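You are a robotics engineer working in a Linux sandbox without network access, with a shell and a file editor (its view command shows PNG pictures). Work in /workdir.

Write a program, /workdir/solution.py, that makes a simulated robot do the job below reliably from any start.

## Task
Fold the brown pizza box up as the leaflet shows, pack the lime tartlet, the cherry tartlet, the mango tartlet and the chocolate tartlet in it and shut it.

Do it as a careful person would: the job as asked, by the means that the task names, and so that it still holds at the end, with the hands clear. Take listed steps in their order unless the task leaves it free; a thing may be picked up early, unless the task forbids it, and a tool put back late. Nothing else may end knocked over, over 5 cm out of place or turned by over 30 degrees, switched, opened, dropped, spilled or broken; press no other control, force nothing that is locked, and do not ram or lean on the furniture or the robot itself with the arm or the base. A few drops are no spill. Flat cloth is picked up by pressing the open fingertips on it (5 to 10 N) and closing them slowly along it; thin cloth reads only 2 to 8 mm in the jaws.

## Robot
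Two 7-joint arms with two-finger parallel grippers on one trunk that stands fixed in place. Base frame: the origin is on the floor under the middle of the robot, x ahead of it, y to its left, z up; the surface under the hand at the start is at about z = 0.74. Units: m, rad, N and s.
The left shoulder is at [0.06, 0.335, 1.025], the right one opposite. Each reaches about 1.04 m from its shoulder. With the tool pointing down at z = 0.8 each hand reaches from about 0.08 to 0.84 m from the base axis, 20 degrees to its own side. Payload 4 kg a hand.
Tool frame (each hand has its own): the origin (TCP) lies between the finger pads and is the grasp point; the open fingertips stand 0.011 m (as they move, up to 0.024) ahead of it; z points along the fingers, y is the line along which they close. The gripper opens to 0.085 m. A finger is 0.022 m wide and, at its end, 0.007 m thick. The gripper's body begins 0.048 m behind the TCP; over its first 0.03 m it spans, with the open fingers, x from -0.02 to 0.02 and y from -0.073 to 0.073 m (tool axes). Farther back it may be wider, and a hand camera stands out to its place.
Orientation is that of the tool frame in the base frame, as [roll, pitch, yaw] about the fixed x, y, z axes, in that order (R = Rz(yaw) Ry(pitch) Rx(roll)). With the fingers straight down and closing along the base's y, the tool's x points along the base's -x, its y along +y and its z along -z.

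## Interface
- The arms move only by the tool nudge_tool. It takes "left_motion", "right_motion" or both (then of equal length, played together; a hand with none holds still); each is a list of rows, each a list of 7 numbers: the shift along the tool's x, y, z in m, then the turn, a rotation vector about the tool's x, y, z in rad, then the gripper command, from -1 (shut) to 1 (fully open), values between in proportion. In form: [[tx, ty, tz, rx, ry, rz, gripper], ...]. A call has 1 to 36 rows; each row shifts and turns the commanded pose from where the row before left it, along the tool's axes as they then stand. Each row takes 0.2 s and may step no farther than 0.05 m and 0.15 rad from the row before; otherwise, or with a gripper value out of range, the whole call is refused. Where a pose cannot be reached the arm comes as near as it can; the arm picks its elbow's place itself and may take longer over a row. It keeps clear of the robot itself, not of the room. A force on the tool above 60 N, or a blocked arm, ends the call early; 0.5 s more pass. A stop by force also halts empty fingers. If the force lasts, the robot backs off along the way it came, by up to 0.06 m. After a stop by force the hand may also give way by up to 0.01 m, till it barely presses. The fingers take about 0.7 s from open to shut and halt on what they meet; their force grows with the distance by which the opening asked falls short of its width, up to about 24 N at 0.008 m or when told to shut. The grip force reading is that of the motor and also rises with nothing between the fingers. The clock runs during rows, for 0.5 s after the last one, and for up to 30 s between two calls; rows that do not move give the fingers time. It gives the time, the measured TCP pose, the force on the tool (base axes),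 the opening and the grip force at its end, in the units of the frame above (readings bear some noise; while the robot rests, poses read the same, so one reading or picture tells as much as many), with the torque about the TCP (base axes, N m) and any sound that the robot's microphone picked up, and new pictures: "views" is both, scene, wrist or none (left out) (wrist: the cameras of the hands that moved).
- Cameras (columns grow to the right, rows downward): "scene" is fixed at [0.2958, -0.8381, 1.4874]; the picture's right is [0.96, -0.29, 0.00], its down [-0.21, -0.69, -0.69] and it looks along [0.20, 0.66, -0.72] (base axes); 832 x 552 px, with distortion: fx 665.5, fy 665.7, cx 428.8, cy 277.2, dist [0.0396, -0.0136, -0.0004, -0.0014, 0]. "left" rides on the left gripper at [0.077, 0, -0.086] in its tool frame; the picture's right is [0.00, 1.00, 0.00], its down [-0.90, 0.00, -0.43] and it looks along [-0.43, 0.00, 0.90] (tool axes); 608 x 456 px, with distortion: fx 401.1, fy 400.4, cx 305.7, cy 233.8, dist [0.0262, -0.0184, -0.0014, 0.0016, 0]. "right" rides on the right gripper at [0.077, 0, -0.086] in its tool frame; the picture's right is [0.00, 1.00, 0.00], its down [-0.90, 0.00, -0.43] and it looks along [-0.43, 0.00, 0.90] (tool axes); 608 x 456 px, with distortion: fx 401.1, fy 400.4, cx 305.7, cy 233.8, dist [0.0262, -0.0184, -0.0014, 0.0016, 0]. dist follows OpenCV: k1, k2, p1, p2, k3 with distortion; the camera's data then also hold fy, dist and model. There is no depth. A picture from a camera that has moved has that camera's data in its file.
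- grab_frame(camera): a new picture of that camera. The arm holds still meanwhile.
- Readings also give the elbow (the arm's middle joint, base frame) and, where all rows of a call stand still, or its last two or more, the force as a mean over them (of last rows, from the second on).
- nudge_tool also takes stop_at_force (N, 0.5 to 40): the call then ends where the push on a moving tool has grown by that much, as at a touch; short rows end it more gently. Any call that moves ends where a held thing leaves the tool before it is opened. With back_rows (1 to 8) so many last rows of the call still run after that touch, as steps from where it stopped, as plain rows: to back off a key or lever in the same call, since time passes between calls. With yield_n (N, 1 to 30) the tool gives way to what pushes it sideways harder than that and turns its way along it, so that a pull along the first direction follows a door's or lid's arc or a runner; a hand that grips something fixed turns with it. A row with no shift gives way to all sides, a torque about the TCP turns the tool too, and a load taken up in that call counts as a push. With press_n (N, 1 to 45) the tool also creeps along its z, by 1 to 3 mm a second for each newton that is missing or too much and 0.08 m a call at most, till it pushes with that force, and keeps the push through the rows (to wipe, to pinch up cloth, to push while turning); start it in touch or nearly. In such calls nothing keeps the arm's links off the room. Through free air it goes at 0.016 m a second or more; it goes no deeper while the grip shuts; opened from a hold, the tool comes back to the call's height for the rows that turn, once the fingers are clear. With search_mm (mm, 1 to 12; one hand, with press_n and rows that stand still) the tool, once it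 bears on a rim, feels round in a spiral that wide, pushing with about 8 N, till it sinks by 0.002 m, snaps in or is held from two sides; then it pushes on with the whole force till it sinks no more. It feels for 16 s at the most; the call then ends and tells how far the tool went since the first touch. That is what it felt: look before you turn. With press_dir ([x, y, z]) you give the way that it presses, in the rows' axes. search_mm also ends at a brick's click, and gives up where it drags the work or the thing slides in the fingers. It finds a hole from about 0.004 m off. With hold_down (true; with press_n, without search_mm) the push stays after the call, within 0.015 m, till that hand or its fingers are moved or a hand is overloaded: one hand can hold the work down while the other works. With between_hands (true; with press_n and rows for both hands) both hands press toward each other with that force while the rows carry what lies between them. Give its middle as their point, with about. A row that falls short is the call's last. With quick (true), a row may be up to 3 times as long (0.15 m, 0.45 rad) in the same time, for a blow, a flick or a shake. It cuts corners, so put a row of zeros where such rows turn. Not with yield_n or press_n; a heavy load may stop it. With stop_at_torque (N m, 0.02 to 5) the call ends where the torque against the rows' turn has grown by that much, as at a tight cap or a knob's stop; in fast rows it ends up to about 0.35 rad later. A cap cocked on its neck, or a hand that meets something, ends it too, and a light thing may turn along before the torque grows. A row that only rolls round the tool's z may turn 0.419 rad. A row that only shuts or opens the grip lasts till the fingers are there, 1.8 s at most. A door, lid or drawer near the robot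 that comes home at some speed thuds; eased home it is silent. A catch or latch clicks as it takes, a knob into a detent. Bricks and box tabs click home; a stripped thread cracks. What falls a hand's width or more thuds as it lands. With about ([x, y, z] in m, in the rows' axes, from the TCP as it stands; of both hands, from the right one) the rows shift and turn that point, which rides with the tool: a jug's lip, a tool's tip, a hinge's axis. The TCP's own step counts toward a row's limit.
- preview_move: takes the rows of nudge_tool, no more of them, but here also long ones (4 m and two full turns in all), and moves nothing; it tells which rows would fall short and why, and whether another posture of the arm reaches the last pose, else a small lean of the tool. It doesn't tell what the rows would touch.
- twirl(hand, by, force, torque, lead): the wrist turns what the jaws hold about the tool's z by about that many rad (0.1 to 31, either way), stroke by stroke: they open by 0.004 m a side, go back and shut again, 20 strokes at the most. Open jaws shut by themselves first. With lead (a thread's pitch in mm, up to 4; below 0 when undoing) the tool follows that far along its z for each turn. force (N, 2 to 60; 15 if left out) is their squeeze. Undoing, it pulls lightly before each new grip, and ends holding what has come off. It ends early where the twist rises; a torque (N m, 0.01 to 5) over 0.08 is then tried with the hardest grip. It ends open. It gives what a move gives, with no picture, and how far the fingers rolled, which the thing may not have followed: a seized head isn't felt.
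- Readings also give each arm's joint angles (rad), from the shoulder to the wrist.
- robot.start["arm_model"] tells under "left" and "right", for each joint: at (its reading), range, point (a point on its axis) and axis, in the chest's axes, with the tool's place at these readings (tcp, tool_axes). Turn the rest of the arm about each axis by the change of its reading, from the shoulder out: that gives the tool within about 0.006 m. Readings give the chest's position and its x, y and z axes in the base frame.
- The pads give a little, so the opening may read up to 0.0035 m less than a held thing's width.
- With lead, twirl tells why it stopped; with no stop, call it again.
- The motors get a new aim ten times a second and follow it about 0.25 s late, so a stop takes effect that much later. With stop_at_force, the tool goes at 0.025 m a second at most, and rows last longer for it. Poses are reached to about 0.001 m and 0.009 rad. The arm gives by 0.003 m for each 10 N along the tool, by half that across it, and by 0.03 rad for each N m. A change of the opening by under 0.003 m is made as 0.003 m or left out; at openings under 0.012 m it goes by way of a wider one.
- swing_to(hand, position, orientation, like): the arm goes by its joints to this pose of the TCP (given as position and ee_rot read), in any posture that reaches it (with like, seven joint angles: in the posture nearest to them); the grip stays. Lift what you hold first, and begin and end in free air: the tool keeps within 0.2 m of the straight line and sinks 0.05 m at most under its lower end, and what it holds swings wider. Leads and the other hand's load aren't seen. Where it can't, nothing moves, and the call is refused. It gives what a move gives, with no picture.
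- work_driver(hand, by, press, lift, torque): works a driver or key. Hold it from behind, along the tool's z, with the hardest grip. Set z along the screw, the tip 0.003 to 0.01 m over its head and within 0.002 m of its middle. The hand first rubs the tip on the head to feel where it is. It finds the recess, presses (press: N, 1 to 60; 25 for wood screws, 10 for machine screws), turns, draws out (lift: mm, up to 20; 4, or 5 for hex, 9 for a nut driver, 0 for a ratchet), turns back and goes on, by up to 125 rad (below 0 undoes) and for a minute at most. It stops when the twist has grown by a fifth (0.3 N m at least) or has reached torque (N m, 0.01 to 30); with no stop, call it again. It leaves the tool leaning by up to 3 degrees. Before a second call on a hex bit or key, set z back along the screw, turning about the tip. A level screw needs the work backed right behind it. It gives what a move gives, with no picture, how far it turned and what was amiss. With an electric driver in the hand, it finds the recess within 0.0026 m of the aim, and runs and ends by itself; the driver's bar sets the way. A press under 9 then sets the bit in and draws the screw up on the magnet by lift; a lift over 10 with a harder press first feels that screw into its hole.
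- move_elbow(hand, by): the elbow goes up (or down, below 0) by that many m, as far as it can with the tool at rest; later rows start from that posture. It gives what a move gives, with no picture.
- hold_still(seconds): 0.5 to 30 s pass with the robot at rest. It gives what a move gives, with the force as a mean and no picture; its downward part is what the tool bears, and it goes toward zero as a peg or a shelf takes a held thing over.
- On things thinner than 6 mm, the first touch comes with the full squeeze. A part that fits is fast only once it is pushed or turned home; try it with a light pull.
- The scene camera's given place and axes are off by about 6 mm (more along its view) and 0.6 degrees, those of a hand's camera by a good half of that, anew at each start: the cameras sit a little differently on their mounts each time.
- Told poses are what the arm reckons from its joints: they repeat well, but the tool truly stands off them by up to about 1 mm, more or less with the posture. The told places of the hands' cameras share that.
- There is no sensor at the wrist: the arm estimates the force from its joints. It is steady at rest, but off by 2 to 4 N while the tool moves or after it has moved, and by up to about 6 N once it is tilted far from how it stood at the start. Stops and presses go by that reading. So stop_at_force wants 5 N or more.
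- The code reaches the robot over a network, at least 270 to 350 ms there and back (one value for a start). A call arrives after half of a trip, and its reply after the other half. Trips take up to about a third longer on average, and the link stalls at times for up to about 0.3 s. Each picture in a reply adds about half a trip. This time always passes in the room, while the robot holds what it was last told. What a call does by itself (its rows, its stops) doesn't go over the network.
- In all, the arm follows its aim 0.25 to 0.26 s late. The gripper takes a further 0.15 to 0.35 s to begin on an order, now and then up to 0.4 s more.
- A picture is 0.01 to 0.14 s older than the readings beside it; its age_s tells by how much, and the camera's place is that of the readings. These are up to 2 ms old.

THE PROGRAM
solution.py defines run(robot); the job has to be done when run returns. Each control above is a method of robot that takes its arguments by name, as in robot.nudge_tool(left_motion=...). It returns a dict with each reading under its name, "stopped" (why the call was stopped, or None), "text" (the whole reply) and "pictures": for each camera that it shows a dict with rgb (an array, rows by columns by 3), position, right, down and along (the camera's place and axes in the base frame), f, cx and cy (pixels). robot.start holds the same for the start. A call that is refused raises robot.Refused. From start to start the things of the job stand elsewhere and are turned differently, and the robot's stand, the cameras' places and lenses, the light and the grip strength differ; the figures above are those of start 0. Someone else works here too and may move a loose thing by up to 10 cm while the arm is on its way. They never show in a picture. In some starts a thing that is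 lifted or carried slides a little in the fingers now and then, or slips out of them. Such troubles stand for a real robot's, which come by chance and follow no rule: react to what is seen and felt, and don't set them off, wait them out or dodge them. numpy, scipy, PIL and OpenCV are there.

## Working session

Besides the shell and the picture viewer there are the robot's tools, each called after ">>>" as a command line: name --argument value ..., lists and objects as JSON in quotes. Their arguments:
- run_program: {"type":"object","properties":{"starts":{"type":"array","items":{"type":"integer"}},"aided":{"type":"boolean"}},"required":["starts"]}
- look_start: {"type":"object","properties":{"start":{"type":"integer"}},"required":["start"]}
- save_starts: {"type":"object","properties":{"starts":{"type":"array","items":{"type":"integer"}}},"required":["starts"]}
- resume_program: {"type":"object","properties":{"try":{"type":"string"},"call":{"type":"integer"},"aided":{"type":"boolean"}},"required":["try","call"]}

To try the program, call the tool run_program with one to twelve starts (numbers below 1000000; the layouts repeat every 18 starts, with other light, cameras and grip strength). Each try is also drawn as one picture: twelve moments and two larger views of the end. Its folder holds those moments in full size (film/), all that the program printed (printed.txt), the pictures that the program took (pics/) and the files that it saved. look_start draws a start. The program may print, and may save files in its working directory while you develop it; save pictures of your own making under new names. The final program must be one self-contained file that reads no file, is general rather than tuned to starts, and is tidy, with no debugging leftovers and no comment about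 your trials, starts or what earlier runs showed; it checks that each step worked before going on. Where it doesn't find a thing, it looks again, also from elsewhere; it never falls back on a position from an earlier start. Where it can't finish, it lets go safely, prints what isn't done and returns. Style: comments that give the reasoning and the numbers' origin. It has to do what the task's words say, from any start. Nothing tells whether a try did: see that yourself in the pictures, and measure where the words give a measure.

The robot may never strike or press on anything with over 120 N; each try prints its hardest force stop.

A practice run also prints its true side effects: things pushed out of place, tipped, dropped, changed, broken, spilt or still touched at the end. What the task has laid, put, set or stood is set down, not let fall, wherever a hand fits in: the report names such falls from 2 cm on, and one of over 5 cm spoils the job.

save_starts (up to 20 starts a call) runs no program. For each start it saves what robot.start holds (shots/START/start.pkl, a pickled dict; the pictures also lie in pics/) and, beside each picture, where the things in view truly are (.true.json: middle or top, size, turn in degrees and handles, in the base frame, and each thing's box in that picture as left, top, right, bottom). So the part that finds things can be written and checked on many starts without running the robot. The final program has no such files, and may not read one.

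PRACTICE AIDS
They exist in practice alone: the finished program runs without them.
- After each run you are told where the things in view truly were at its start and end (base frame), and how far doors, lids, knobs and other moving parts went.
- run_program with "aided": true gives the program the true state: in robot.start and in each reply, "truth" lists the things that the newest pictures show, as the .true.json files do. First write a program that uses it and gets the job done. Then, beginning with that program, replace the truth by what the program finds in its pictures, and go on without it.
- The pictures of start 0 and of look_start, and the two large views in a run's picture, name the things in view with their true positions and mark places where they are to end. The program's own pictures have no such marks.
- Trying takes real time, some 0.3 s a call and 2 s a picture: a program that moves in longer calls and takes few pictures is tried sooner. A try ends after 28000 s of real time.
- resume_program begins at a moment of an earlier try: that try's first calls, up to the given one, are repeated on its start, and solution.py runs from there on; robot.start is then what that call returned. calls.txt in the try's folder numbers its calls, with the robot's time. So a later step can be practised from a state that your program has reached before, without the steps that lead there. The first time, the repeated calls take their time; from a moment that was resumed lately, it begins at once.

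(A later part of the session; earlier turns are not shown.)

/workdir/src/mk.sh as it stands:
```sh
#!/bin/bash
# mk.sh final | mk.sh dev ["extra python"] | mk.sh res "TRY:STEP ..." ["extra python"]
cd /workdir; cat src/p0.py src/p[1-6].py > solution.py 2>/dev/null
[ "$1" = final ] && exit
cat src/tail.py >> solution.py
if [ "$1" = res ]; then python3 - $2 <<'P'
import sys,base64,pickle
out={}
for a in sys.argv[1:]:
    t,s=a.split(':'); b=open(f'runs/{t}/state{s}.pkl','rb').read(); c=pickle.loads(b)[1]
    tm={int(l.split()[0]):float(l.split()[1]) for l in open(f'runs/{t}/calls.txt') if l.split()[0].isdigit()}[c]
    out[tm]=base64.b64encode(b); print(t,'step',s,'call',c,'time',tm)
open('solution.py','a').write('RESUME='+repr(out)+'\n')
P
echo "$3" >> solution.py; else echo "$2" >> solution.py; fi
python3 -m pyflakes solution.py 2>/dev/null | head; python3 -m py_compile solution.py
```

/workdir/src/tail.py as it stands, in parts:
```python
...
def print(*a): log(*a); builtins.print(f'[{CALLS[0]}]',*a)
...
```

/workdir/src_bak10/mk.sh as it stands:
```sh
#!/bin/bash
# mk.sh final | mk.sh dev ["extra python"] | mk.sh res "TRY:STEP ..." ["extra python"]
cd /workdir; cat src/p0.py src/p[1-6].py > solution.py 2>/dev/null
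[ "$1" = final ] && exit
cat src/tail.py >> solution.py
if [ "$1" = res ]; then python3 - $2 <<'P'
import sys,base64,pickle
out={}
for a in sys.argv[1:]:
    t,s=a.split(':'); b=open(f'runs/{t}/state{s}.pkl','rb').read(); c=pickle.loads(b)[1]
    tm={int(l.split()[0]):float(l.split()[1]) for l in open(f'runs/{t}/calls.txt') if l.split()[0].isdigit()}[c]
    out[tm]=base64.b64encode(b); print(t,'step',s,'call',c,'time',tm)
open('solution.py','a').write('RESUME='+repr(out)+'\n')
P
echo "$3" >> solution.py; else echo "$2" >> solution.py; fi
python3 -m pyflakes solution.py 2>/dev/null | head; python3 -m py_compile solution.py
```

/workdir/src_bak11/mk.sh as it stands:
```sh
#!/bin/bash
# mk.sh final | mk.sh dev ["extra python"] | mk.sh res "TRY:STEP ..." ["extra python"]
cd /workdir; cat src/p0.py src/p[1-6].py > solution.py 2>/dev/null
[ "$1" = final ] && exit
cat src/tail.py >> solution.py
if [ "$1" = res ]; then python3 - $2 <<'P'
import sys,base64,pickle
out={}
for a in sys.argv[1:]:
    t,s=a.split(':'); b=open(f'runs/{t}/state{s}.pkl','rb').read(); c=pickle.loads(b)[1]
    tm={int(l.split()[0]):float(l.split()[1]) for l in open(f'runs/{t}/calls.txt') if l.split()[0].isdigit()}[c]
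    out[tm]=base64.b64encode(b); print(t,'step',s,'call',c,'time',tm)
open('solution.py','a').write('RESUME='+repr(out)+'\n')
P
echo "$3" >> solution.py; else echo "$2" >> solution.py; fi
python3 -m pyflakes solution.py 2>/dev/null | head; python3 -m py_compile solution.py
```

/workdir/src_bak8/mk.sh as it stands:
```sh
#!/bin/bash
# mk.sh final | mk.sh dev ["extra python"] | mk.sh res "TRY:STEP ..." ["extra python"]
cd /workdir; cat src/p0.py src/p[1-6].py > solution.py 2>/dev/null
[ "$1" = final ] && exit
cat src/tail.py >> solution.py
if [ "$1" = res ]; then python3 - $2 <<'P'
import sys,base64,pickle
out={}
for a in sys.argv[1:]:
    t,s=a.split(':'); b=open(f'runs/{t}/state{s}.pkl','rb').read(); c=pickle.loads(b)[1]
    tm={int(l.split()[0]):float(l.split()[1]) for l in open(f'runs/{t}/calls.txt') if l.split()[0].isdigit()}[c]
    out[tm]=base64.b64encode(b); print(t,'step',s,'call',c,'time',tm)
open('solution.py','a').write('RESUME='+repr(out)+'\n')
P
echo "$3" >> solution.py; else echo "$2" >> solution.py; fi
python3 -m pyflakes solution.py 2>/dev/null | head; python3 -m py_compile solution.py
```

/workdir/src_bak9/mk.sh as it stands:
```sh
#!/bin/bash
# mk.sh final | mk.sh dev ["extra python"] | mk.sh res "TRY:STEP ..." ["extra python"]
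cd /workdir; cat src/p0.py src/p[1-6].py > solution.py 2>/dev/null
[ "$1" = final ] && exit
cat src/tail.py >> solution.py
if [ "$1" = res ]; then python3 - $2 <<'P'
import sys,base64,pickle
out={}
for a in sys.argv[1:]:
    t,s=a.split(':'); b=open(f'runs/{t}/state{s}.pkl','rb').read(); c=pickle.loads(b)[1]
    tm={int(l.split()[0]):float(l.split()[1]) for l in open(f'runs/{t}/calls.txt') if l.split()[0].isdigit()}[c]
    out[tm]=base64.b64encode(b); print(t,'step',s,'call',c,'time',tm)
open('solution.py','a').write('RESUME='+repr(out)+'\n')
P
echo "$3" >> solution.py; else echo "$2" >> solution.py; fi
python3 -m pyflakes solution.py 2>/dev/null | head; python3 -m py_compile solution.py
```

View /workdir/runs/090_start198/film.png

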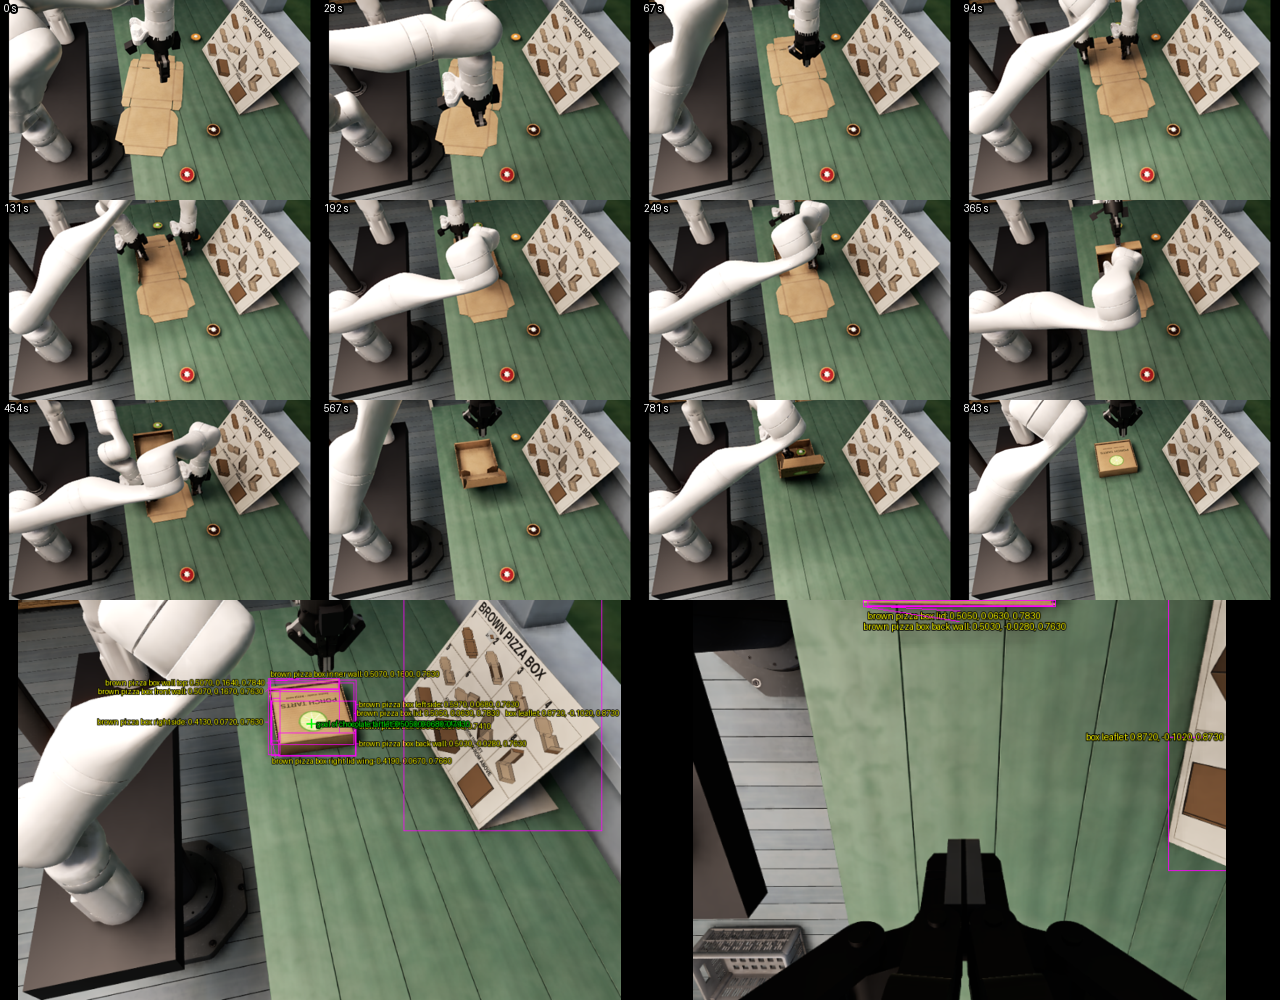

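```bash
cd /workdir; for r in runs/090_start*; do echo -n "$r: "; awk '{printf "%s", ($4=="hold_still"?"H":".")}' $r/calls.txt | grep -o "\(\.H\)\{2,\}" | awk '{printf "%d ", length($0)/2}'; echo; done; sed -n 150,215p runs/090_start205/calls.txt | awk '{printf "%s:%s%s ", $1,$2,($4=="hold_still"?"H":"")}'; echo; ls runs/090_start198/pics | grep png | tail -32 | tr '\n' ' '; ls runs/090_start205/pics | grep png | tail -32 | tr '\n' ' '
```

```text
runs/090_start198: 5 2 2 
runs/090_start199: 2 2 2 
runs/090_start200: 2 2 
runs/090_start201: 2 2 2 3 2 
runs/090_start202: 2 2 3 2 
runs/090_start203: 
runs/090_start205: 4 5 2 
runs/090_start207: 2 2 
runs/090_start208: 2 2 2 
runs/090_start210: 
runs/090_start211: 2 2 2 2 
runs/090_start212: 2 2 2 2 
150:578.4 151:585.3H 152:593.0 153:595.2 154:599.1 155:604.4 156:609.1 157:611.4 158:614.2 159:617.4 160:619.0H 161:626.7 162:630.2 163:632.3 164:634.1 165:638.5 166:644.2 167:648.8 168:651.3 169:654.0 170:657.1 171:658.7H 172:662.2 173:663.9H 174:666.7 175:668.4H 176:671.6 177:673.3H 178:678.3 179:681.9 180:683.9 181:685.9 182:690.4 183:695.7 184:700.4 185:702.6 186:705.4 187:708.5 188:710.1H 189:713.8 190:715.4H 191:718.5 192:720.1H 193:723.2 194:724.8H 195:728.1 196:729.7H 197:737.8 198:739.2 199:742.7 200:744.8 201:746.6 202:751.1 203:756.2 204:760.9 205:763.4 206:766.3 207:769.3 208:770.9H 209:777.2 210:780.8 211:782.9 212:784.9 213:789.3 214:795.0 215:798.3 
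084_left.png 084_right.png 097_left.png 097_right.png 122_left.png 122_right.png 131_left.png 131_right.png 150_left.png 150_right.png 167_left.png 167_right.png 183_left.png 183_right.png 189_left.png 189_right.png 198_left.png 198_right.png 200_left.png 210_left.png 210_right.png 212_right.png 232_left.png 232_right.png 234_left.png 246_left.png 246_right.png 248_right.png 258_left.png 258_right.png 271_left.png 271_right.png 083_left.png 083_right.png 096_left.png 096_right.png 121_left.png 121_right.png 130_left.png 130_right.png 148_left.png 148_right.png 165_left.png 165_right.png 181_left.png 181_right.png 187_left.png 187_right.png 196_left.png 196_right.png 198_left.png 208_left.png 208_right.png 210_right.png 226_left.png 226_right.png 228_left.png 248_left.png 248_right.png 250_right.png 260_left.png 260_right.png 273_left.png 273_right.png ## context 4
```

```bash
cd /workdir; cp solution.py dev/final_090.py; src/mk.sh dev
```

```text
(no output)
```

>>> run_program --starts '[198,205,203,210]' --aided false

```text
start 198: the program ran to its end; ended at 868 s after 231 calls; force stops 0; side effects: none; picture: runs/091_start198/film.png
truly, at the start (base frame, m): brown pizza box middle [0.473, -0.071, 0.741], turned 163.0 degrees; lime tartlet middle [0.546, 0.23, 0.755], turned 13.0 degrees; brown pizza box inside top [0.473, -0.073, 0.743], turned 163.0 degrees; cherry tartlet middle [0.511, -0.523, 0.755], turned -168.0 degrees; mango tartlet middle [0.749, 0.186, 0.755], turned -150.0 degrees; chocolate tartlet middle [0.661, -0.372, 0.755], turned 172.0 degrees; brown pizza box left lid wing middle [0.505, -0.325, 0.741], turned to 0.0 degrees (shut 90.0, open 0.0); brown pizza box lid middle [0.407, -0.293, 0.741], turned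 to 0.0 degrees (shut 90.0, open 0.0); brown pizza box back wall middle [0.439, -0.185, 0.741], turned to -0.0 degrees (shut 90.0, open 0.0); brown pizza box right front ear middle [0.399, 0.076, 0.741], turned to 0.0 degrees (shut 90.0, open 0.0); brown pizza box left back ear middle [0.548, -0.216, 0.741], turned to 0.0 degrees (shut 90.0, open 0.0); brown pizza box inner wall middle [0.521, 0.089, 0.741], turned to 0.0 degrees (shut 90.0, open 0.0); brown pizza box wall top middle [0.514, 0.066, 0.741], turned to 0.0 degrees (shut 90.0, open 0.0); brown pizza box front wall middle [0.507, 0.042, 0.741], turned to -0.0 degrees (shut 90.0, open 0.0); brown pizza box lid flap middle [0.376, -0.397, 0.741], turned to 0.0 degrees (shut 90.0, open 0.0); brown pizza box right lid wing middle [0.307, -0.266, 0.741], turned to 0.0 degrees (shut 90.0, open 0.0)
truly, at the end (base frame, m): brown pizza box middle [0.504, 0.073, 0.741], turned 179.0 degrees; brown pizza box inside top [0.504, 0.071, 0.743], turned 179.0 degrees; brown pizza box wall top middle [0.507, 0.166, 0.784], turned to 91.2 degrees (shut 90.0, open 0.0); brown pizza box front wall middle [0.507, 0.169, 0.763], turned to 89.3 degrees (shut 90.0, open 0.0); brown pizza box inner wall middle [0.506, 0.162, 0.763], turned to 87.8 degrees (shut 90.0, open 0.0); brown pizza box lid flap middle [0.506, 0.158, 0.764], turned to 85.6 degrees (shut 90.0, open 0.0); brown pizza box lid middle [0.504, 0.065, 0.783], turned to 93.9 degrees (shut 90.0, open 0.0); brown pizza box left lid wing middle [0.59, 0.066, 0.766], turned to 95.1 degrees (shut 90.0, open 0.0); brown pizza box right lid wing middle [0.419, 0.07, 0.766], turned to 94.6 degrees (shut 90.0, open 0.0); brown pizza box left side middle [0.596, 0.07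, 0.763], turned to 89.7 degrees (shut 90.0, open 0.0); brown pizza box right side middle [0.413, 0.075, 0.763], turned to 89.5 degrees (shut 90.0, open 0.0); brown pizza box back wall middle [0.502, -0.025, 0.763], turned to 87.2 degrees (shut 90.0, open 0.0); box leaflet middle [0.872, -0.102, 0.873], turned -85.0 degrees
truly, parts that move: brown pizza box left lid wing turns from 90 (shut) to 0 (open) degrees: 0 at the start, 0 to 159.2 on the way, 95.1 at the end; brown pizza box lid turns from 90 (shut) to 0 (open) degrees: 0 at the start, -1.3 to 93.9 on the way, 93.9 at the end; brown pizza box back wall turns from 90 (shut) to 0 (open) degrees: -0 at the start, -0.1 to 90.6 on the way, 87.2 at the end; brown pizza box right front ear turns from 90 (shut) to 0 (open) degrees: 0 at the start, -27.9 to 145.3 on the way, 89.5 at the end; brown pizza box left back ear turns from 90 (shut) to 0 (open) degrees: 0 at the start, -27.9 to 148.7 on the way, 89.3 at the end; brown pizza box inner wall turns from 90 (shut) to 0 (open) degrees: 0 at the start, 0 to 102.5 on the way, 87.8 at the end; brown pizza box wall top turns from 90 (shut) to 0 (open) degrees: 0 at the start, 0 to 97.7 on the way, 91.2 at the end; brown pizza box front wall turns from 90 (shut) to 0 (open) degrees: -0 at the start, -0.1 to 91.8 on the way, 89.3 at the end
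[168]   trouble: the lime tartlet slipped out
[219] packed lime[ 34.3 -31.3] cherry[35.9 41.6] chocolate[-33.8  41.5] mango[-37.4 -33. ]
[231] finished

start 205: the program ran to its end; ended at 839 s after 218 calls; force stops 0; side effects: none; picture: runs/091_start205/film.png
truly, at the start (base frame, m): brown pizza box middle [0.612, -0.091, 0.741], turned -18.0 degrees; lime tartlet middle [0.529, 0.313, 0.755], turned -98.0 degrees; brown pizza box inside top [0.612, -0.089, 0.743], turned -18.0 degrees; cherry tartlet middle [0.615, -0.412, 0.755], turned 63.0 degrees; mango tartlet middle [0.789, 0.321, 0.755], turned -4.0 degrees; chocolate tartlet middle [0.737, -0.52, 0.755], turned -149.0 degrees; brown pizza box inner wall middle [0.559, -0.25, 0.741], turned to 0.0 degrees (shut 90.0, open 0.0); brown pizza box left front ear middle [0.467, -0.17, 0.741], turned to 0.0 degrees (shut 90.0, open 0.0); brown pizza box wall top middle [0.567, -0.227, 0.741], turned to 0.0 degrees (shut 90.0, open 0.0); brown pizza box left back ear middle [0.541, 0.056, 0.741], turned to 0.0 degrees (shut 90.0, open 0.0); brown pizza box front wall middle [0.575, -0.203, 0.741], turned to -0.0 degrees (shut 90.0, open 0.0); brown pizza box left lid wing middle [0.586, 0.164, 0.741], turned to 0.0 degrees (shut 90.0, open 0.0); brown pizza box left side middle [0.504, -0.056, 0.741], turned to 0.0 degrees (shut 90.0, open 0.0); brown pizza box right front ear middle [0.681, -0.241, 0.741], turned to 0.0 degrees (shut 90.0, open 0.0); brown pizza box back wall middle [0.649, 0.021, 0.741], turned to -0.0 degrees (shut 90.0, open 0.0); brown pizza box lid middle [0.684, 0.129, 0.741], turned to 0.0 degrees (shut 90.0, open 0.0)
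truly, at the end (base frame, m): brown pizza box middle [0.57, -0.088, 0.741], turned 1.0 degrees; brown pizza box inside top [0.57, -0.086, 0.743], turned 1.0 degrees; brown pizza box wall top middle [0.571, -0.181, 0.785], turned to 89.5 degrees (shut 90.0, open 0.0); brown pizza box front wall middle [0.571, -0.184, 0.763], turned to 89.3 degrees (shut 90.0, open 0.0); brown pizza box lid flap middle [0.571, -0.173, 0.765], turned to 85.8 degrees (shut 90.0, open 0.0); brown pizza box inner wall middle [0.571, -0.177, 0.763], turned to 89.6 degrees (shut 90.0, open 0.0); brown pizza box lid middle [0.57, -0.08, 0.783], turned to 93.7 degrees (shut 90.0, open 0.0); brown pizza box left lid wing middle [0.484, -0.084, 0.766], turned to 93.4 degrees (shut 90.0, open 0.0); brown pizza box right lid wing middle [0.656, -0.082, 0.767], turned to 94.3 degrees (shut 90.0, open 0.0); brown pizza box left side middle [0.479, -0.089, 0.763], turned to 89.7 degrees (shut 90.0, open 0.0); brown pizza box right side middle [0.662, -0.086, 0.763], turned to 89.3 degrees (shut 90.0, open 0.0); brown pizza box back wall middle [0.569, 0.01, 0.763], turned to 87.1 degrees (shut 90.0, open 0.0); box leaflet middle [0.921, -0.121, 0.873], turned -96.0 degrees
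truly, parts that move: brown pizza box inner wall turns from 90 (shut) to 0 (open) degrees: 0 at the start, 0 to 106.1 on the way, 89.6 at the end; brown pizza box left front ear turns from 90 (shut) to 0 (open) degrees: 0 at the start, -26.3 to 147.4 on the way, 89.5 at the end; brown pizza box wall top turns from 90 (shut) to 0 (open) degrees: 0 at the start, 0 to 97.7 on the way, 89.5 at the end; brown pizza box left back ear turns from 90 (shut) to 0 (open) degrees: 0 at the start, -26.3 to 149.5 on the way, 89.3 at the end; brown pizza box front wall turns from 90 (shut) to 0 (open) degrees: -0 at the start, -0.1 to 92.3 on the way, 89.3 at the end; brown pizza box left lid wing turns from 90 (shut) to 0 (open) degrees: 0 at the start, 0 to 156.2 on the way, 93.4 at the end; brown pizza box left side turns from 90 (shut) to 0 (open) degrees: 0 at the start, 0 to 145.4 on the way, 89.7 at the end; brown pizza box right front ear turns from 90 (shut) to 0 (open) degrees: 0 at the start, -27.9 to 145 on the way, 89.5 at the end
[206] packed lime[37.1 40.7] cherry[ 36.8 -34.5] chocolate[-35.4 -34.4] mango[-35.7  39.8]
[218] finished

start 203: the program ran to its end; ended at 323 s after 70 calls; force stops 0; side effects: none; picture: runs/091_start203/film.png
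truly, at the start (base frame, m): brown pizza box middle [0.601, 0.109, 0.741], turned 36.0 degrees; lime tartlet middle [0.603, 0.505, 0.755], turned -14.0 degrees; brown pizza box inside top [0.6, 0.11, 0.743], turned 36.0 degrees; cherry tartlet middle [0.638, -0.334, 0.755], turned 28.0 degrees; mango tartlet middle [0.761, 0.412, 0.755], turned 68.0 degrees; chocolate tartlet middle [0.624, -0.173, 0.755], turned -174.0 degrees; brown pizza box right lid wing middle [0.549, 0.359, 0.741], turned to 0.0 degrees (shut 90.0, open 0.0); brown pizza box right back ear middle [0.625, 0.27, 0.741], turned to 0.0 degrees (shut 90.0, open 0.0); brown pizza box lid middle [0.467, 0.297, 0.741], turned to 0.0 degrees (shut 90.0, open 0.0); brown pizza box back wall middle [0.532, 0.205, 0.741], turned to -0.0 degrees (shut 90.0, open 0.0); brown pizza box left front ear middle [0.58, -0.055, 0.741], turned to 0.0 degrees (shut 90.0, open 0.0); brown pizza box lid flap middle [0.403, 0.385, 0.741], turned to 0.0 degrees (shut 90.0, open 0.0); brown pizza box left lid wing middle [0.381, 0.239, 0.741], turned to 0.0 degrees (shut 90.0, open 0.0); brown pizza box right side middle [0.693, 0.175, 0.741], turned to 0.0 degrees (shut 90.0, open 0.0); brown pizza box left side middle [0.509, 0.043, 0.741], turned to 0.0 degrees (shut 90.0, open 0.0); brown pizza box left back ear middle [0.441, 0.139, 0.741], turned to 0.0 degrees (shut 90.0, open 0.0)
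truly, at the end (base frame, m): brown pizza box middle [0.531, -0.083, 0.742], turned 0.0 degrees; lime tartlet middle [0.603, 0.505, 0.755], turned -14.0 degrees; brown pizza box inside top [0.531, -0.082, 0.743], turned 0.0 degrees; cherry tartlet middle [0.638, -0.334, 0.755], turned 28.0 degrees; mango tartlet middle [0.761, 0.412, 0.755], turned 68.0 degrees; chocolate tartlet middle [0.709, -0.229, 0.755], turned -173.0 degrees; brown pizza box lid middle [0.531, 0.148, 0.741], turned to -0.0 degrees (shut 90.0, open 0.0); brown pizza box front wall middle [0.532, -0.202, 0.742], turned to -0.0 degrees (shut 90.0, open 0.0); brown pizza box lid flap middle [0.53, 0.257, 0.741], turned to 0.0 degrees (shut 90.0, open 0.0); brown pizza box wall top middle [0.532, -0.226, 0.741], turned to 0.0 degrees (shut 90.0, open 0.0); brown pizza box left lid wing middle [0.427, 0.151, 0.742], turned to 0.0 degrees (shut 90.0, open 0.0); brown pizza box inner wall middle [0.532, -0.251, 0.742], turned to 0.0 degrees (shut 90.0, open 0.0); brown pizza box right lid wing middle [0.634, 0.151, 0.742], turned to 0.0 degrees (shut 90.0, open 0.0); brown pizza box left front ear middle [0.419, -0.204, 0.742], turned to 0.0 degrees (shut 90.0, open 0.0); brown pizza box left side middle [0.418, -0.084, 0.742], turned to 0.0 degrees (shut 90.0, open 0.0); brown pizza box right front ear middle [0.645, -0.203, 0.742], turned to 0.0 degrees (shut 90.0, open 0.0)
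truly, parts that move: brown pizza box right lid wing turns from 90 (shut) to 0 (open) degrees: 0 at the start, 0 to 0 on the way, 0 at the end; brown pizza box right back ear turns from 90 (shut) to 0 (open) degrees: 0 at the start, 0 to 0.2 on the way, 0 at the end; brown pizza box lid turns from 90 (shut) to 0 (open) degrees: 0 at the start, 0 to 0 on the way, -0 at the end; brown pizza box back wall turns from 90 (shut) to 0 (open) degrees: -0 at the start, -0 to -0 on the way, 0 at the end; brown pizza box left front ear turns from 90 (shut) to 0 (open) degrees: 0 at the start, 0 to 0.1 on the way, 0 at the end; brown pizza box lid flap turns from 90 (shut) to 0 (open) degrees: 0 at the start, 0 to 0 on the way, 0 at the end; brown pizza box left lid wing turns from 90 (shut) to 0 (open) degrees: 0 at the start, 0 to 0 on the way, 0 at the end; brown pizza box right side turns from 90 (shut) to 0 (open) degrees: 0 at the start, 0 to 0 on the way, 0 at the end
[28]   trouble: the blank does not slide into place
[42]   trouble: the blank does not slide into place
[56]   trouble: the blank does not slide into place
[70]   trouble: the blank does not slide into place
[70] FAILED 1 slide the blank into reach

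start 210: the program ran to its end; ended at 809 s after 215 calls; force stops 0; side effects: none; picture: runs/091_start210/film.png
truly, at the start (base frame, m): brown pizza box middle [0.578, -0.032, 0.741], turned -14.0 degrees; lime tartlet middle [0.674, 0.386, 0.755], turned -102.0 degrees; brown pizza box inside top [0.578, -0.03, 0.743], turned -14.0 degrees; cherry tartlet middle [0.436, -0.38, 0.755], turned -177.0 degrees; mango tartlet middle [0.439, 0.305, 0.755], turned 88.0 degrees; chocolate tartlet middle [0.607, -0.449, 0.755], turned -84.0 degrees; brown pizza box left lid wing middle [0.533, 0.22, 0.741], turned to 0.0 degrees (shut 90.0, open 0.0); brown pizza box left back ear middle [0.496, 0.109, 0.741], turned to 0.0 degrees (shut 90.0, open 0.0); brown pizza box inner wall middle [0.538, -0.195, 0.741], turned to 0.0 degrees (shut 90.0, open 0.0); brown pizza box wall top middle [0.544, -0.171, 0.741], turned to 0.0 degrees (shut 90.0, open 0.0); brown pizza box lid middle [0.633, 0.193, 0.741], turned to 0.0 degrees (shut 90.0, open 0.0); brown pizza box front wall middle [0.55, -0.147, 0.741], turned to -0.0 degrees (shut 90.0, open 0.0); brown pizza box left front ear middle [0.439, -0.122, 0.741], turned to -0.0 degrees (shut 90.0, open 0.0); brown pizza box back wall middle [0.606, 0.083, 0.741], turned to -0.0 degrees (shut 90.0, open 0.0); brown pizza box lid flap middle [0.659, 0.298, 0.741], turned to 0.0 degrees (shut 90.0, open 0.0); brown pizza box right front ear middle [0.659, -0.176, 0.741], turned to -0.0 degrees (shut 90.0, open 0.0)
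truly, at the end (base frame, m): brown pizza box middle [0.536, -0.074, 0.741], turned 2.0 degrees; brown pizza box inside top [0.536, -0.073, 0.743], turned 2.0 degrees; brown pizza box wall top middle [0.538, -0.168, 0.785], turned to 90.3 degrees (shut 90.0, open 0.0); brown pizza box front wall middle [0.539, -0.171, 0.763], turned to 89.3 degrees (shut 90.0, open 0.0); brown pizza box lid flap middle [0.538, -0.16, 0.765], turned to 85.9 degrees (shut 90.0, open 0.0); brown pizza box inner wall middle [0.538, -0.164, 0.763], turned to 88.7 degrees (shut 90.0, open 0.0); brown pizza box lid middle [0.535, -0.067, 0.783], turned to 93.6 degrees (shut 90.0, open 0.0); brown pizza box right lid wing middle [0.621, -0.067, 0.767], turned to 94.7 degrees (shut 90.0, open 0.0); brown pizza box left lid wing middle [0.45, -0.073, 0.767], turned to 94.8 degrees (shut 90.0, open 0.0); brown pizza box right side middle [0.627, -0.072, 0.763], turned to 89.7 degrees (shut 90.0, open 0.0); brown pizza box left side middle [0.444, -0.077, 0.763], turned to 89.6 degrees (shut 90.0, open 0.0); box leaflet middle [0.823, -0.228, 0.873], turned -93.0 degrees; brown pizza box back wall middle [0.533, 0.023, 0.763], turned to 87.1 degrees (shut 90.0, open 0.0)
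truly, parts that move: brown pizza box left lid wing turns from 90 (shut) to 0 (open) degrees: 0 at the start, 0 to 158.7 on the way, 94.8 at the end; brown pizza box left back ear turns from 90 (shut) to 0 (open) degrees: 0 at the start, -27.9 to 147.6 on the way, 89.3 at the end; brown pizza box inner wall turns from 90 (shut) to 0 (open) degrees: 0 at the start, 0 to 102.6 on the way, 88.7 at the end; brown pizza box wall top turns from 90 (shut) to 0 (open) degrees: 0 at the start, 0 to 97.6 on the way, 90.3 at the end; brown pizza box lid turns from 90 (shut) to 0 (open) degrees: 0 at the start, -1.1 to 93.6 on the way, 93.6 at the end; brown pizza box front wall turns from 90 (shut) to 0 (open) degrees: -0 at the start, -0.1 to 92 on the way, 89.3 at the end; brown pizza box left front ear turns from 90 (shut) to 0 (open) degrees: -0 at the start, -27.9 to 146.3 on the way, 89.5 at the end; brown pizza box back wall turns from 90 (shut) to 0 (open) degrees: -0 at the start, -0.1 to 90.6 on the way, 87.1 at the end
[203] packed mango[-37.4  39.6] lime[35.4 39.6] cherry[ 35.6 -34.4] chocolate[-37.6 -34.5]
[215] finished
```

```bash
cd /workdir; cat > dev/grips.py <<'E'
import re,glob,sys
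for f in sorted(glob.glob('runs/0[89]*/log.txt')):
    if int(f[5:8])<int(sys.argv[1]): continue
    L=open(f).read().splitlines(); out=[]; cur=None
    for l in L:
        m=re.match(r'\[(\d+)\] \d+s (pick|carry)<\w+:(\d+) (.*)',l)
        if not m: continue
        g=re.findall(r'g([\d.]+)/([\d.-]+)',m[4]); g=[x for x in g if float(x[0])<66]
        if m[2]=='pick':
            if not g: cur=None; continue
            g=min(g,key=lambda x:float(x[0]))
            if cur is None: cur=[m[1]]; out.append(cur)
            s=re.search(r'stopped in row (\d+)',l)
            cur.append(f"{g[0]}/{g[1]}"+(f'!{s[1]}' if s else ''))
        elif g and cur is not None:
            g=min(g,key=lambda x:float(x[0])); cur.append(f"c{g[0]}/{g[1]}"+('!' if 'stopped' in l else ''))
    print(f[5:-8])
    for c in out: print('   ',' '.join(c))
E
python3 dev/grips.py 89; grep -v "shoot\|slide_blank<" runs/091_start203/log.txt | head -50 | cut -c1-330
```

```text
089_start40
    10 52.4/1.7 52.4/1.5 c52.4/2.0 c52.4/1.9
    162 52.4/2.5 52.4/2.3 c52.4/2.8 c52.4/2.1 c52.4/2.7
    174 52.4/1.5 52.4/0.8 51.7/2.7 51.7/1.8 c51.7/2.9 c51.7/2.2
    187 51.9/1.6 51.9/1.7 c51.9/1.6 c51.9/1.1 c51.9/1.6
    199 52.8/2.2 52.8/2.5 c52.8/2.5 c52.8/2.3
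089_start42
    10 51.7/1.8 51.7/1.6 c51.7/2.0 c51.7/1.5
    165 51.7/1.7 52.1/1.7 c52.1/1.0 c52.1/1.5
    176 50.9/4.8 50.9/3.4 c50.9/5.0 c50.9/3.3
    187 52.1/1.8 52.1/2.0 c52.1/2.4 c52.1/2.1
    198 52.8/3.4 52.8/3.8 c51.3/0.1!
    209 52.4/3.1 52.4/2.9 c52.4/2.6 c52.4/2.6
089_start44
    156 52.5/2.0 52.5/2.5 c52.5/2.3 c52.5/2.5
    167 51.9/1.4 51.9/1.5 c51.9/2.0 c51.9/1.2
    178 52.5/1.4 52.5/0.9 51.6/3.0 51.6/2.9 c51.6/2.3 c51.6/2.4
    191 52.8/3.3 52.8/3.2 c50.8/0.0!
    203 51.9/2.0 51.9/1.8 c51.9/1.6 c51.9/2.3
089_start47
    151 52.0/1.3 52.0/1.5 c52.0/1.5 c52.0/1.4
    162 52.0/2.0!8 51.6/1.7 c51.6/1.1 c51.6/0.7
    174 52.0/1.3 52.0/2.2 c52.0/1.4 c52.0/1.2
    185 51.6/1.7 51.6/0.7 51.6/2.9!8 51.2/2.1 c51.2/1.4 c51.2/2.1
    198 53.2/3.0 53.2/3.1 c53.2/2.9 c53.2/3.3
089_start51
    8 52.0/5.0!8 52.0/2.2 c52.0/2.6 c52.0/2.4
    159 52.0/1.7 52.0/1.2 51.5/3.5 51.5/3.8 c51.5/4.3 c51.5/4.4
    172 52.0/1.5 52.0/1.4 51.5/2.4 51.5/2.1 c51.5/2.6 c51.5/2.4
    185 52.0/1.7 52.0/1.7 c52.0/1.5 c52.0/1.7
    196 52.0/2.9 52.0/3.2 c52.0/2.7 c52.0/3.1
089_start52
    8 52.0/1.3 52.0/1.1 51.5/2.2 51.5/2.8 c51.5/2.8 c51.5/2.9
    21 52.5/1.5 52.5/2.6 c52.5/1.5 c52.5/1.6
    173 52.0/1.4 52.0/0.9 51.5/2.9 51.5/3.1 c51.5/2.4 c51.5/2.7
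    186 53.6/0.0!8 51.5/1.9 c51.5/1.9 c51.5/1.8
    197 51.5/0.4 51.5/0.9 53.6/2.3!8 51.5/3.2 c51.2/1.7 c51.2/1.7
    210 52.5/1.6 52.5/1.9 c52.5/1.8 c52.5/1.5
089_start53
    8 52.4/2.4 52.4/2.5 c52.4/2.3 c52.4/2.6
    160 52.4/1.8 52.4/1.8 c52.4/2.2 c52.4/2.5
    171 52.1/1.7 52.1/1.5 c52.1/1.5 c52.1/1.6
    182 52.1/1.2 52.1/1.8 c52.1/1.1 c52.1/1.0
    193 52.9/3.5 52.9/3.9 c52.9/3.9 c52.9/3.6
089_start57
    150 51.9/0.8!8 51.9/0.9 51.6/3.3 51.6/3.1 c51.6/3.5 c51.6/3.1 c51.6/2.9
    164 51.9/0.8 51.9/1.5 c51.9/1.1 c51.9/1.7
    175 54.0/0.2!8 51.6/1.4 51.3/2.0 51.3/2.1 c51.3/1.1 c51.3/1.7
    188 52.8/3.8 52.8/3.4 c52.8/3.4 c52.8/3.5
091_start198
    8 51.5/1.6 51.5/1.4 59.7/1.2!8 51.2/2.8 c51.2/2.6 c51.2/3.3
    163 52.1/1.3 52.1/1.5 c52.1/0.6 c52.1/0.7
    175 52.5/1.9 52.5/1.8 c52.5/2.1 c52.5/2.2
    186 51.5/1.1 51.5/0.4 50.5/3.4 50.5/3.6 c50.5/2.3 c50.5/2.8 c50.5/3.3
    202 52.8/1.5!8 52.1/2.2 c52.1/2.1 c52.1/1.9
    213 52.8/2.6 52.8/2.7 c52.8/2.7 c52.8/2.8
091_start203
    9 52.8/4.4 52.8/4.1 c52.8/4.3 c52.8/4.3
091_start205
    8 51.9/1.9 51.9/1.7 c51.9/1.7 c51.9/1.8
    163 51.9/1.9 51.9/2.0 c51.9/1.8 c51.9/1.8
    174 51.9/1.7 51.9/1.5 c51.9/1.3 c51.9/1.3
    185 51.9/1.6 51.9/1.4 51.3/2.9 51.3/2.9 c51.3/2.4 c51.3/3.3 c51.3/3.8
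    200 52.5/2.3 52.5/2.2 c52.5/1.8 c52.5/2.3
091_start210
    8 51.9/1.2 51.9/1.7 c51.9/1.1 c51.9/1.3
    161 51.9/1.2 51.9/1.1 51.6/3.0 51.6/2.8 c51.6/2.7 c51.6/2.6 c51.6/2.5
    175 52.8/3.3!8 51.9/2.2 c51.9/1.3 c51.9/2.2
    186 53.6/0.8!8 52.5/1.8 c52.5/1.3 c52.5/2.1
    197 52.8/2.6 52.8/1.9 c52.8/2.0 c52.8/2.1
[0] STEP 0 find the things
[2]   refine 0.69 [602.4 107.1  35.2] {}
[2]   refine 1.00 [602.9 109.   35.6] {}
[4] END 0 19s box[602.9 109.   35.6]
[4] TABLE 421.0 {'lime': array([608., 505.,   0.]), 'mango': array([759., 402.,   0.]), 'cherry': array([ 639.4, -334. ,    0. ]), 'chocolate': array([ 626.2, -173.8,    0. ])} {'left': array([ 1.2, -0.3,  3.9,  2.6,  1.2, -2.8]), 'right': array([-2.4, -1. , -1. ,  5.5,  9.4, -2.7])}
[4] STEP 1 slide the blank into reach
[5] 25s pick<make_room:872 l[430.3 430.1 260.5] F[ 0.3  0.7 -0.4] r[ 600.5 -149.7  330.1] F[-0.4  1.3 -1.1]
[7] 31s pick<make_room:888 l[430.5 430.  260.6] F[ 0.   0.5 -0.7] r[ 625.9 -173.3   51.9] F[-0.8  1.2 -0.9] g69.9/0.0
[8] 34s pick<make_room:889 l[430.5 430.  260.6] F[-0.1  0.6 -0.7] r[ 625.4 -173.1    3.5] F[-0.9 -0.1  0.7] g69.9/0.1
[9] 37s pick<make_room:894 l[430.5 430.  260.6] F[ 0.1  0.6 -0.7] r[ 625.2 -173.3    4.6] F[ 0.1  0.6 -0.3] g52.8/4.4
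[10] 39s pick<make_room:895 l[430.5 430.  260.6] F[ 0.1  0.6 -0.6] r[ 625.1 -173.3    4.5] F[ 0.2  0.6 -0.2] g52.8/4.1
[11] 41s carry<make_room:917 l[430.5 430.1 260.7] F[-0.5  0.3  0.1] r[ 709.4 -228.1   21.4] F[-0.1  1.3  0.2] g52.8/4.3
[12] 43s carry<make_room:924 l[430.5 430.  260.6] F[-0.4  0.4  0.1] r[ 710.  -229.2    4.2] F[-0.2  0.4 -0.9] g52.8/4.3
[13] 45s let_go<carry:947 l[430.5 430.  260.6] F[-0.5  0.4 -0.1] r[ 710.1 -229.     4.1] F[-1.4  0.6 -1.6] g62.7/0.1
[14] 46s let_go<carry:948 l[430.5 430.  260.6] F[-0.6  0.5 -0.1] r[ 710.2 -229.5   68.5] F[ 1.1  0.4 -1.6] g62.7/0.0
[15]   refine 1.00 [603.  108.9  35.6] {}
[15]   LOOK box[603.  108.9  35.6] bias0.0 | 
[19]   refine 1.00 [533.1 -73.3  -0.1] {}
[19]   LOOK box[533.1 -73.3  -0.1] bias0.0 | 
[22]   refine 1.00 [532.9 -74.   -0.1] {}
[22]   LOOK box[532.9 -74.   -0.1] bias0.0 | 
[25]   refine 1.00 [533.1 -74.5  -0.1] {}
[25]   LOOK box[533.1 -74.5  -0.1] bias0.0 | 
[28]   refine 0.99 [533.3 -74.9  -0. ] {}
[28]   LOOK box[533.3 -74.9  -0. ] bias0.0 | 
[28]   trouble: the blank does not slide into place
[29] 124s withdraw<attempt:251 l[ -6.4 262.1 230. ] F[-1.3  0.2  0.1] r[ -5.5 -62.6 230.1] F[-0.   0.9 -0.6]
[30]   refine 1.00 [533.4 -74.7  -0. ] {}
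[30]   LOOK box[533.4 -74.7  -0. ] bias0.0 | 
[33]   refine 1.00 [533.  -75.3  -0. ] {}
[33]   LOOK box[533.  -75.3  -0. ] bias0.0 | 
[36]   refine 0.99 [532.8 -75.7   0. ] {}
[36]   LOOK box[532.8 -75.7   0. ] bias0.0 | 
[39]   refine 1.00 [533.6 -75.9   0.2] {}
[39]   LOOK box[533.6 -75.9   0.2] bias0.0 | 
[42]   refine 1.00 [533.8 -76.6   0.2] {}
[42]   LOOK box[533.8 -76.6   0.2] bias0.0 | 
[42]   trouble: the blank does not slide into place
[43] 191s withdraw<attempt:251 l[ -5.1 262.1 229.5] F[-0.3 -0.1  1. ] r[ -6.9 -61.3 230.2] F[-0.5  1.4  0.6]
[44]   refine 1.00 [533.7 -76.7   0.2] {}
[44]   LOOK box[533.7 -76.7   0.2] bias0.0 | 
[47]   refine 1.00 [533.6 -77.    0.2] {}
[47]   LOOK box[533.6 -77.    0.2] bias0.0 | 
[50]   refine 1.00 [533.1 -78.1   0.3] {}
[50]   LOOK box[533.1 -78.1   0.3] bias0.0 | 
[53]   refine 0.99 [532.4 -78.9   0. ] {}
[53]   LOOK box[532.4 -78.9   0. ] bias0.0 | 
[56]   refine 1.00 [532.8 -79.7   0. ] {}
[56]   LOOK box[532.8 -79.7   0. ] bias0.0 | 
[56]   trouble: the blank does not slide into place
```

```bash
cd /workdir; grep "slide_blank<" runs/091_start203/log.txt | head -9 | cut -c1-200; for f in runs/08[59]*/log.txt runs/091*/log.txt; do echo -n "${f:5:12} "; grep "TABLE" $f | awk '{printf "edge %s  ", $3}'; awk '/STEP 1 /{p=1} /STEP 2 /{p=0} p&&/LOOK/' $f | sed 's/.*box\[\([^]]*\)\].*/[\1]/' | uniq | head -5 | tr '\n' ' '; echo; done
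```

```text
[16] 56s slide_blank<place_blank:1035 l[618.3 311.8  99.4] F[ 1.2 -0.3 -0.2] r[612.8 -85.6 100.3] F[-0.2 -0.7  0.3]
[17] 64s slide_blank<place_blank:1036 l[634.8 175.9   0.1] F[ 0.3 -7.3 -5. ] r[ 505.  -172.5    0.3] F[-2.1 -0.6 -7.1]
[18] 70s slide_blank<place_blank:1036 l[650.8  77.4  70.7] F[ 0.1 -0.1  1. ] r[ 424.9 -235.5   70.8] F[-0.1  0.7 -1.9]
[20] 79s slide_blank<place_blank:1035 l[664.1  81.3 100.2] F[-0.1 -1.   0. ] r[ 426.9 -237.2  100.2] F[-0.9  0.4 -0.4]
[21] 86s slide_blank<place_blank:1036 l[650.5  77.7  70.4] F[ 0.4 -1.1  0.8] r[ 424.7 -235.4   70.6] F[-0.7  1.1 -0.5]
[23] 95s slide_blank<place_blank:1035 l[664.1  81.5  99.4] F[ 0.4 -1.1 -0.2] r[ 426.2 -237.3   99.9] F[-0.1  0.2 -0.5]
[24] 102s slide_blank<place_blank:1036 l[650.9  77.6  69.9] F[-0.8 -1.1  1.9] r[ 424.9 -235.7   70.2] F[-1.   2.1 -0.5]
[26] 110s slide_blank<place_blank:1035 l[664.1  81.1 100.8] F[ 1.4 -0.4  0.6] r[ 427.1 -238.1   99.6] F[ 0.8  2.  -1.7]
[27] 117s slide_blank<place_blank:1036 l[651.1  77.9  71.2] F[0.6 0.8 2.3] r[ 425.4 -235.5   70.5] F[-1.   0.5  0.4]
085_start36/ edge 319.0  [471.9 -72.1 -16.3] [507.3  71.7   1.1] 
085_start37/ edge 269.0  [503.1 -97.    1. ] 
085_start38/ edge 319.0  [481.9 -75.3   0.2] 
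085_start39/ edge 419.0  [ 575.  -197.4   -5.5] [ 527.6 -108.6   -0. ] 
085_start41/ edge 419.0  [602.4 108.3  35.6] [527.9 -73.5  -0.3] 
085_start43/ edge 417.0  [610.9 -88.4 -18.3] [524.4 -86.4  -0.5] 
085_start50/ edge 421.0  [531.3 -74.2   0.4] 
085_start64/ edge 419.0  [609.2 -38.   20.9] [530.4 -75.3   0.5] [529.4 -76.9   0.3] 
089_start40/ edge 371.0  [ 506.2 -141.    14.3] [ 535.7 -104.5    0.2] 
089_start42/ edge 419.0  [ 607.7 -130.6    5.5] [ 541.7 -102.4    0.7] [ 529.1 -101.2    0.6] 
089_start44/ edge 369.0  [ 543.1 -105.3   -0.9] 
089_start47/ edge 367.0  [551.2  73.5  -0.6] 
089_start51/ edge 471.0  [647.  -53.6  -7.9] [581.  -74.8  -0.4] 
089_start52/ edge 319.0  [542.8 -35.  -15.9] [542.6 -34.3 -16. ] [545.  -71.8  -0.8] 
089_start53/ edge 421.0  [562.5   4.4 -18.6] [529.9 -73.7  -0.7] 
089_start57/ edge 417.0  [ 522.5 -104.    -0.4] 
091_start198 edge 319.0  [473.1 -70.9 -16.7] [504.5  73.9  -0.3] 
091_start203 edge 421.0  [603.  108.9  35.6] [533.1 -73.3  -0.1] [532.9 -74.   -0.1] [533.1 -74.5  -0.1] [533.3 -74.9  -0. ] 
091_start205 edge 415.0  [610.2 -91.5 -18.2] [536.8 -89.1   0.1] [523.5 -89.5   0.2] 
091_start210 edge 321.0  [578.5 -31.5 -13.7] [535.3 -73.3   0.6] 
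```

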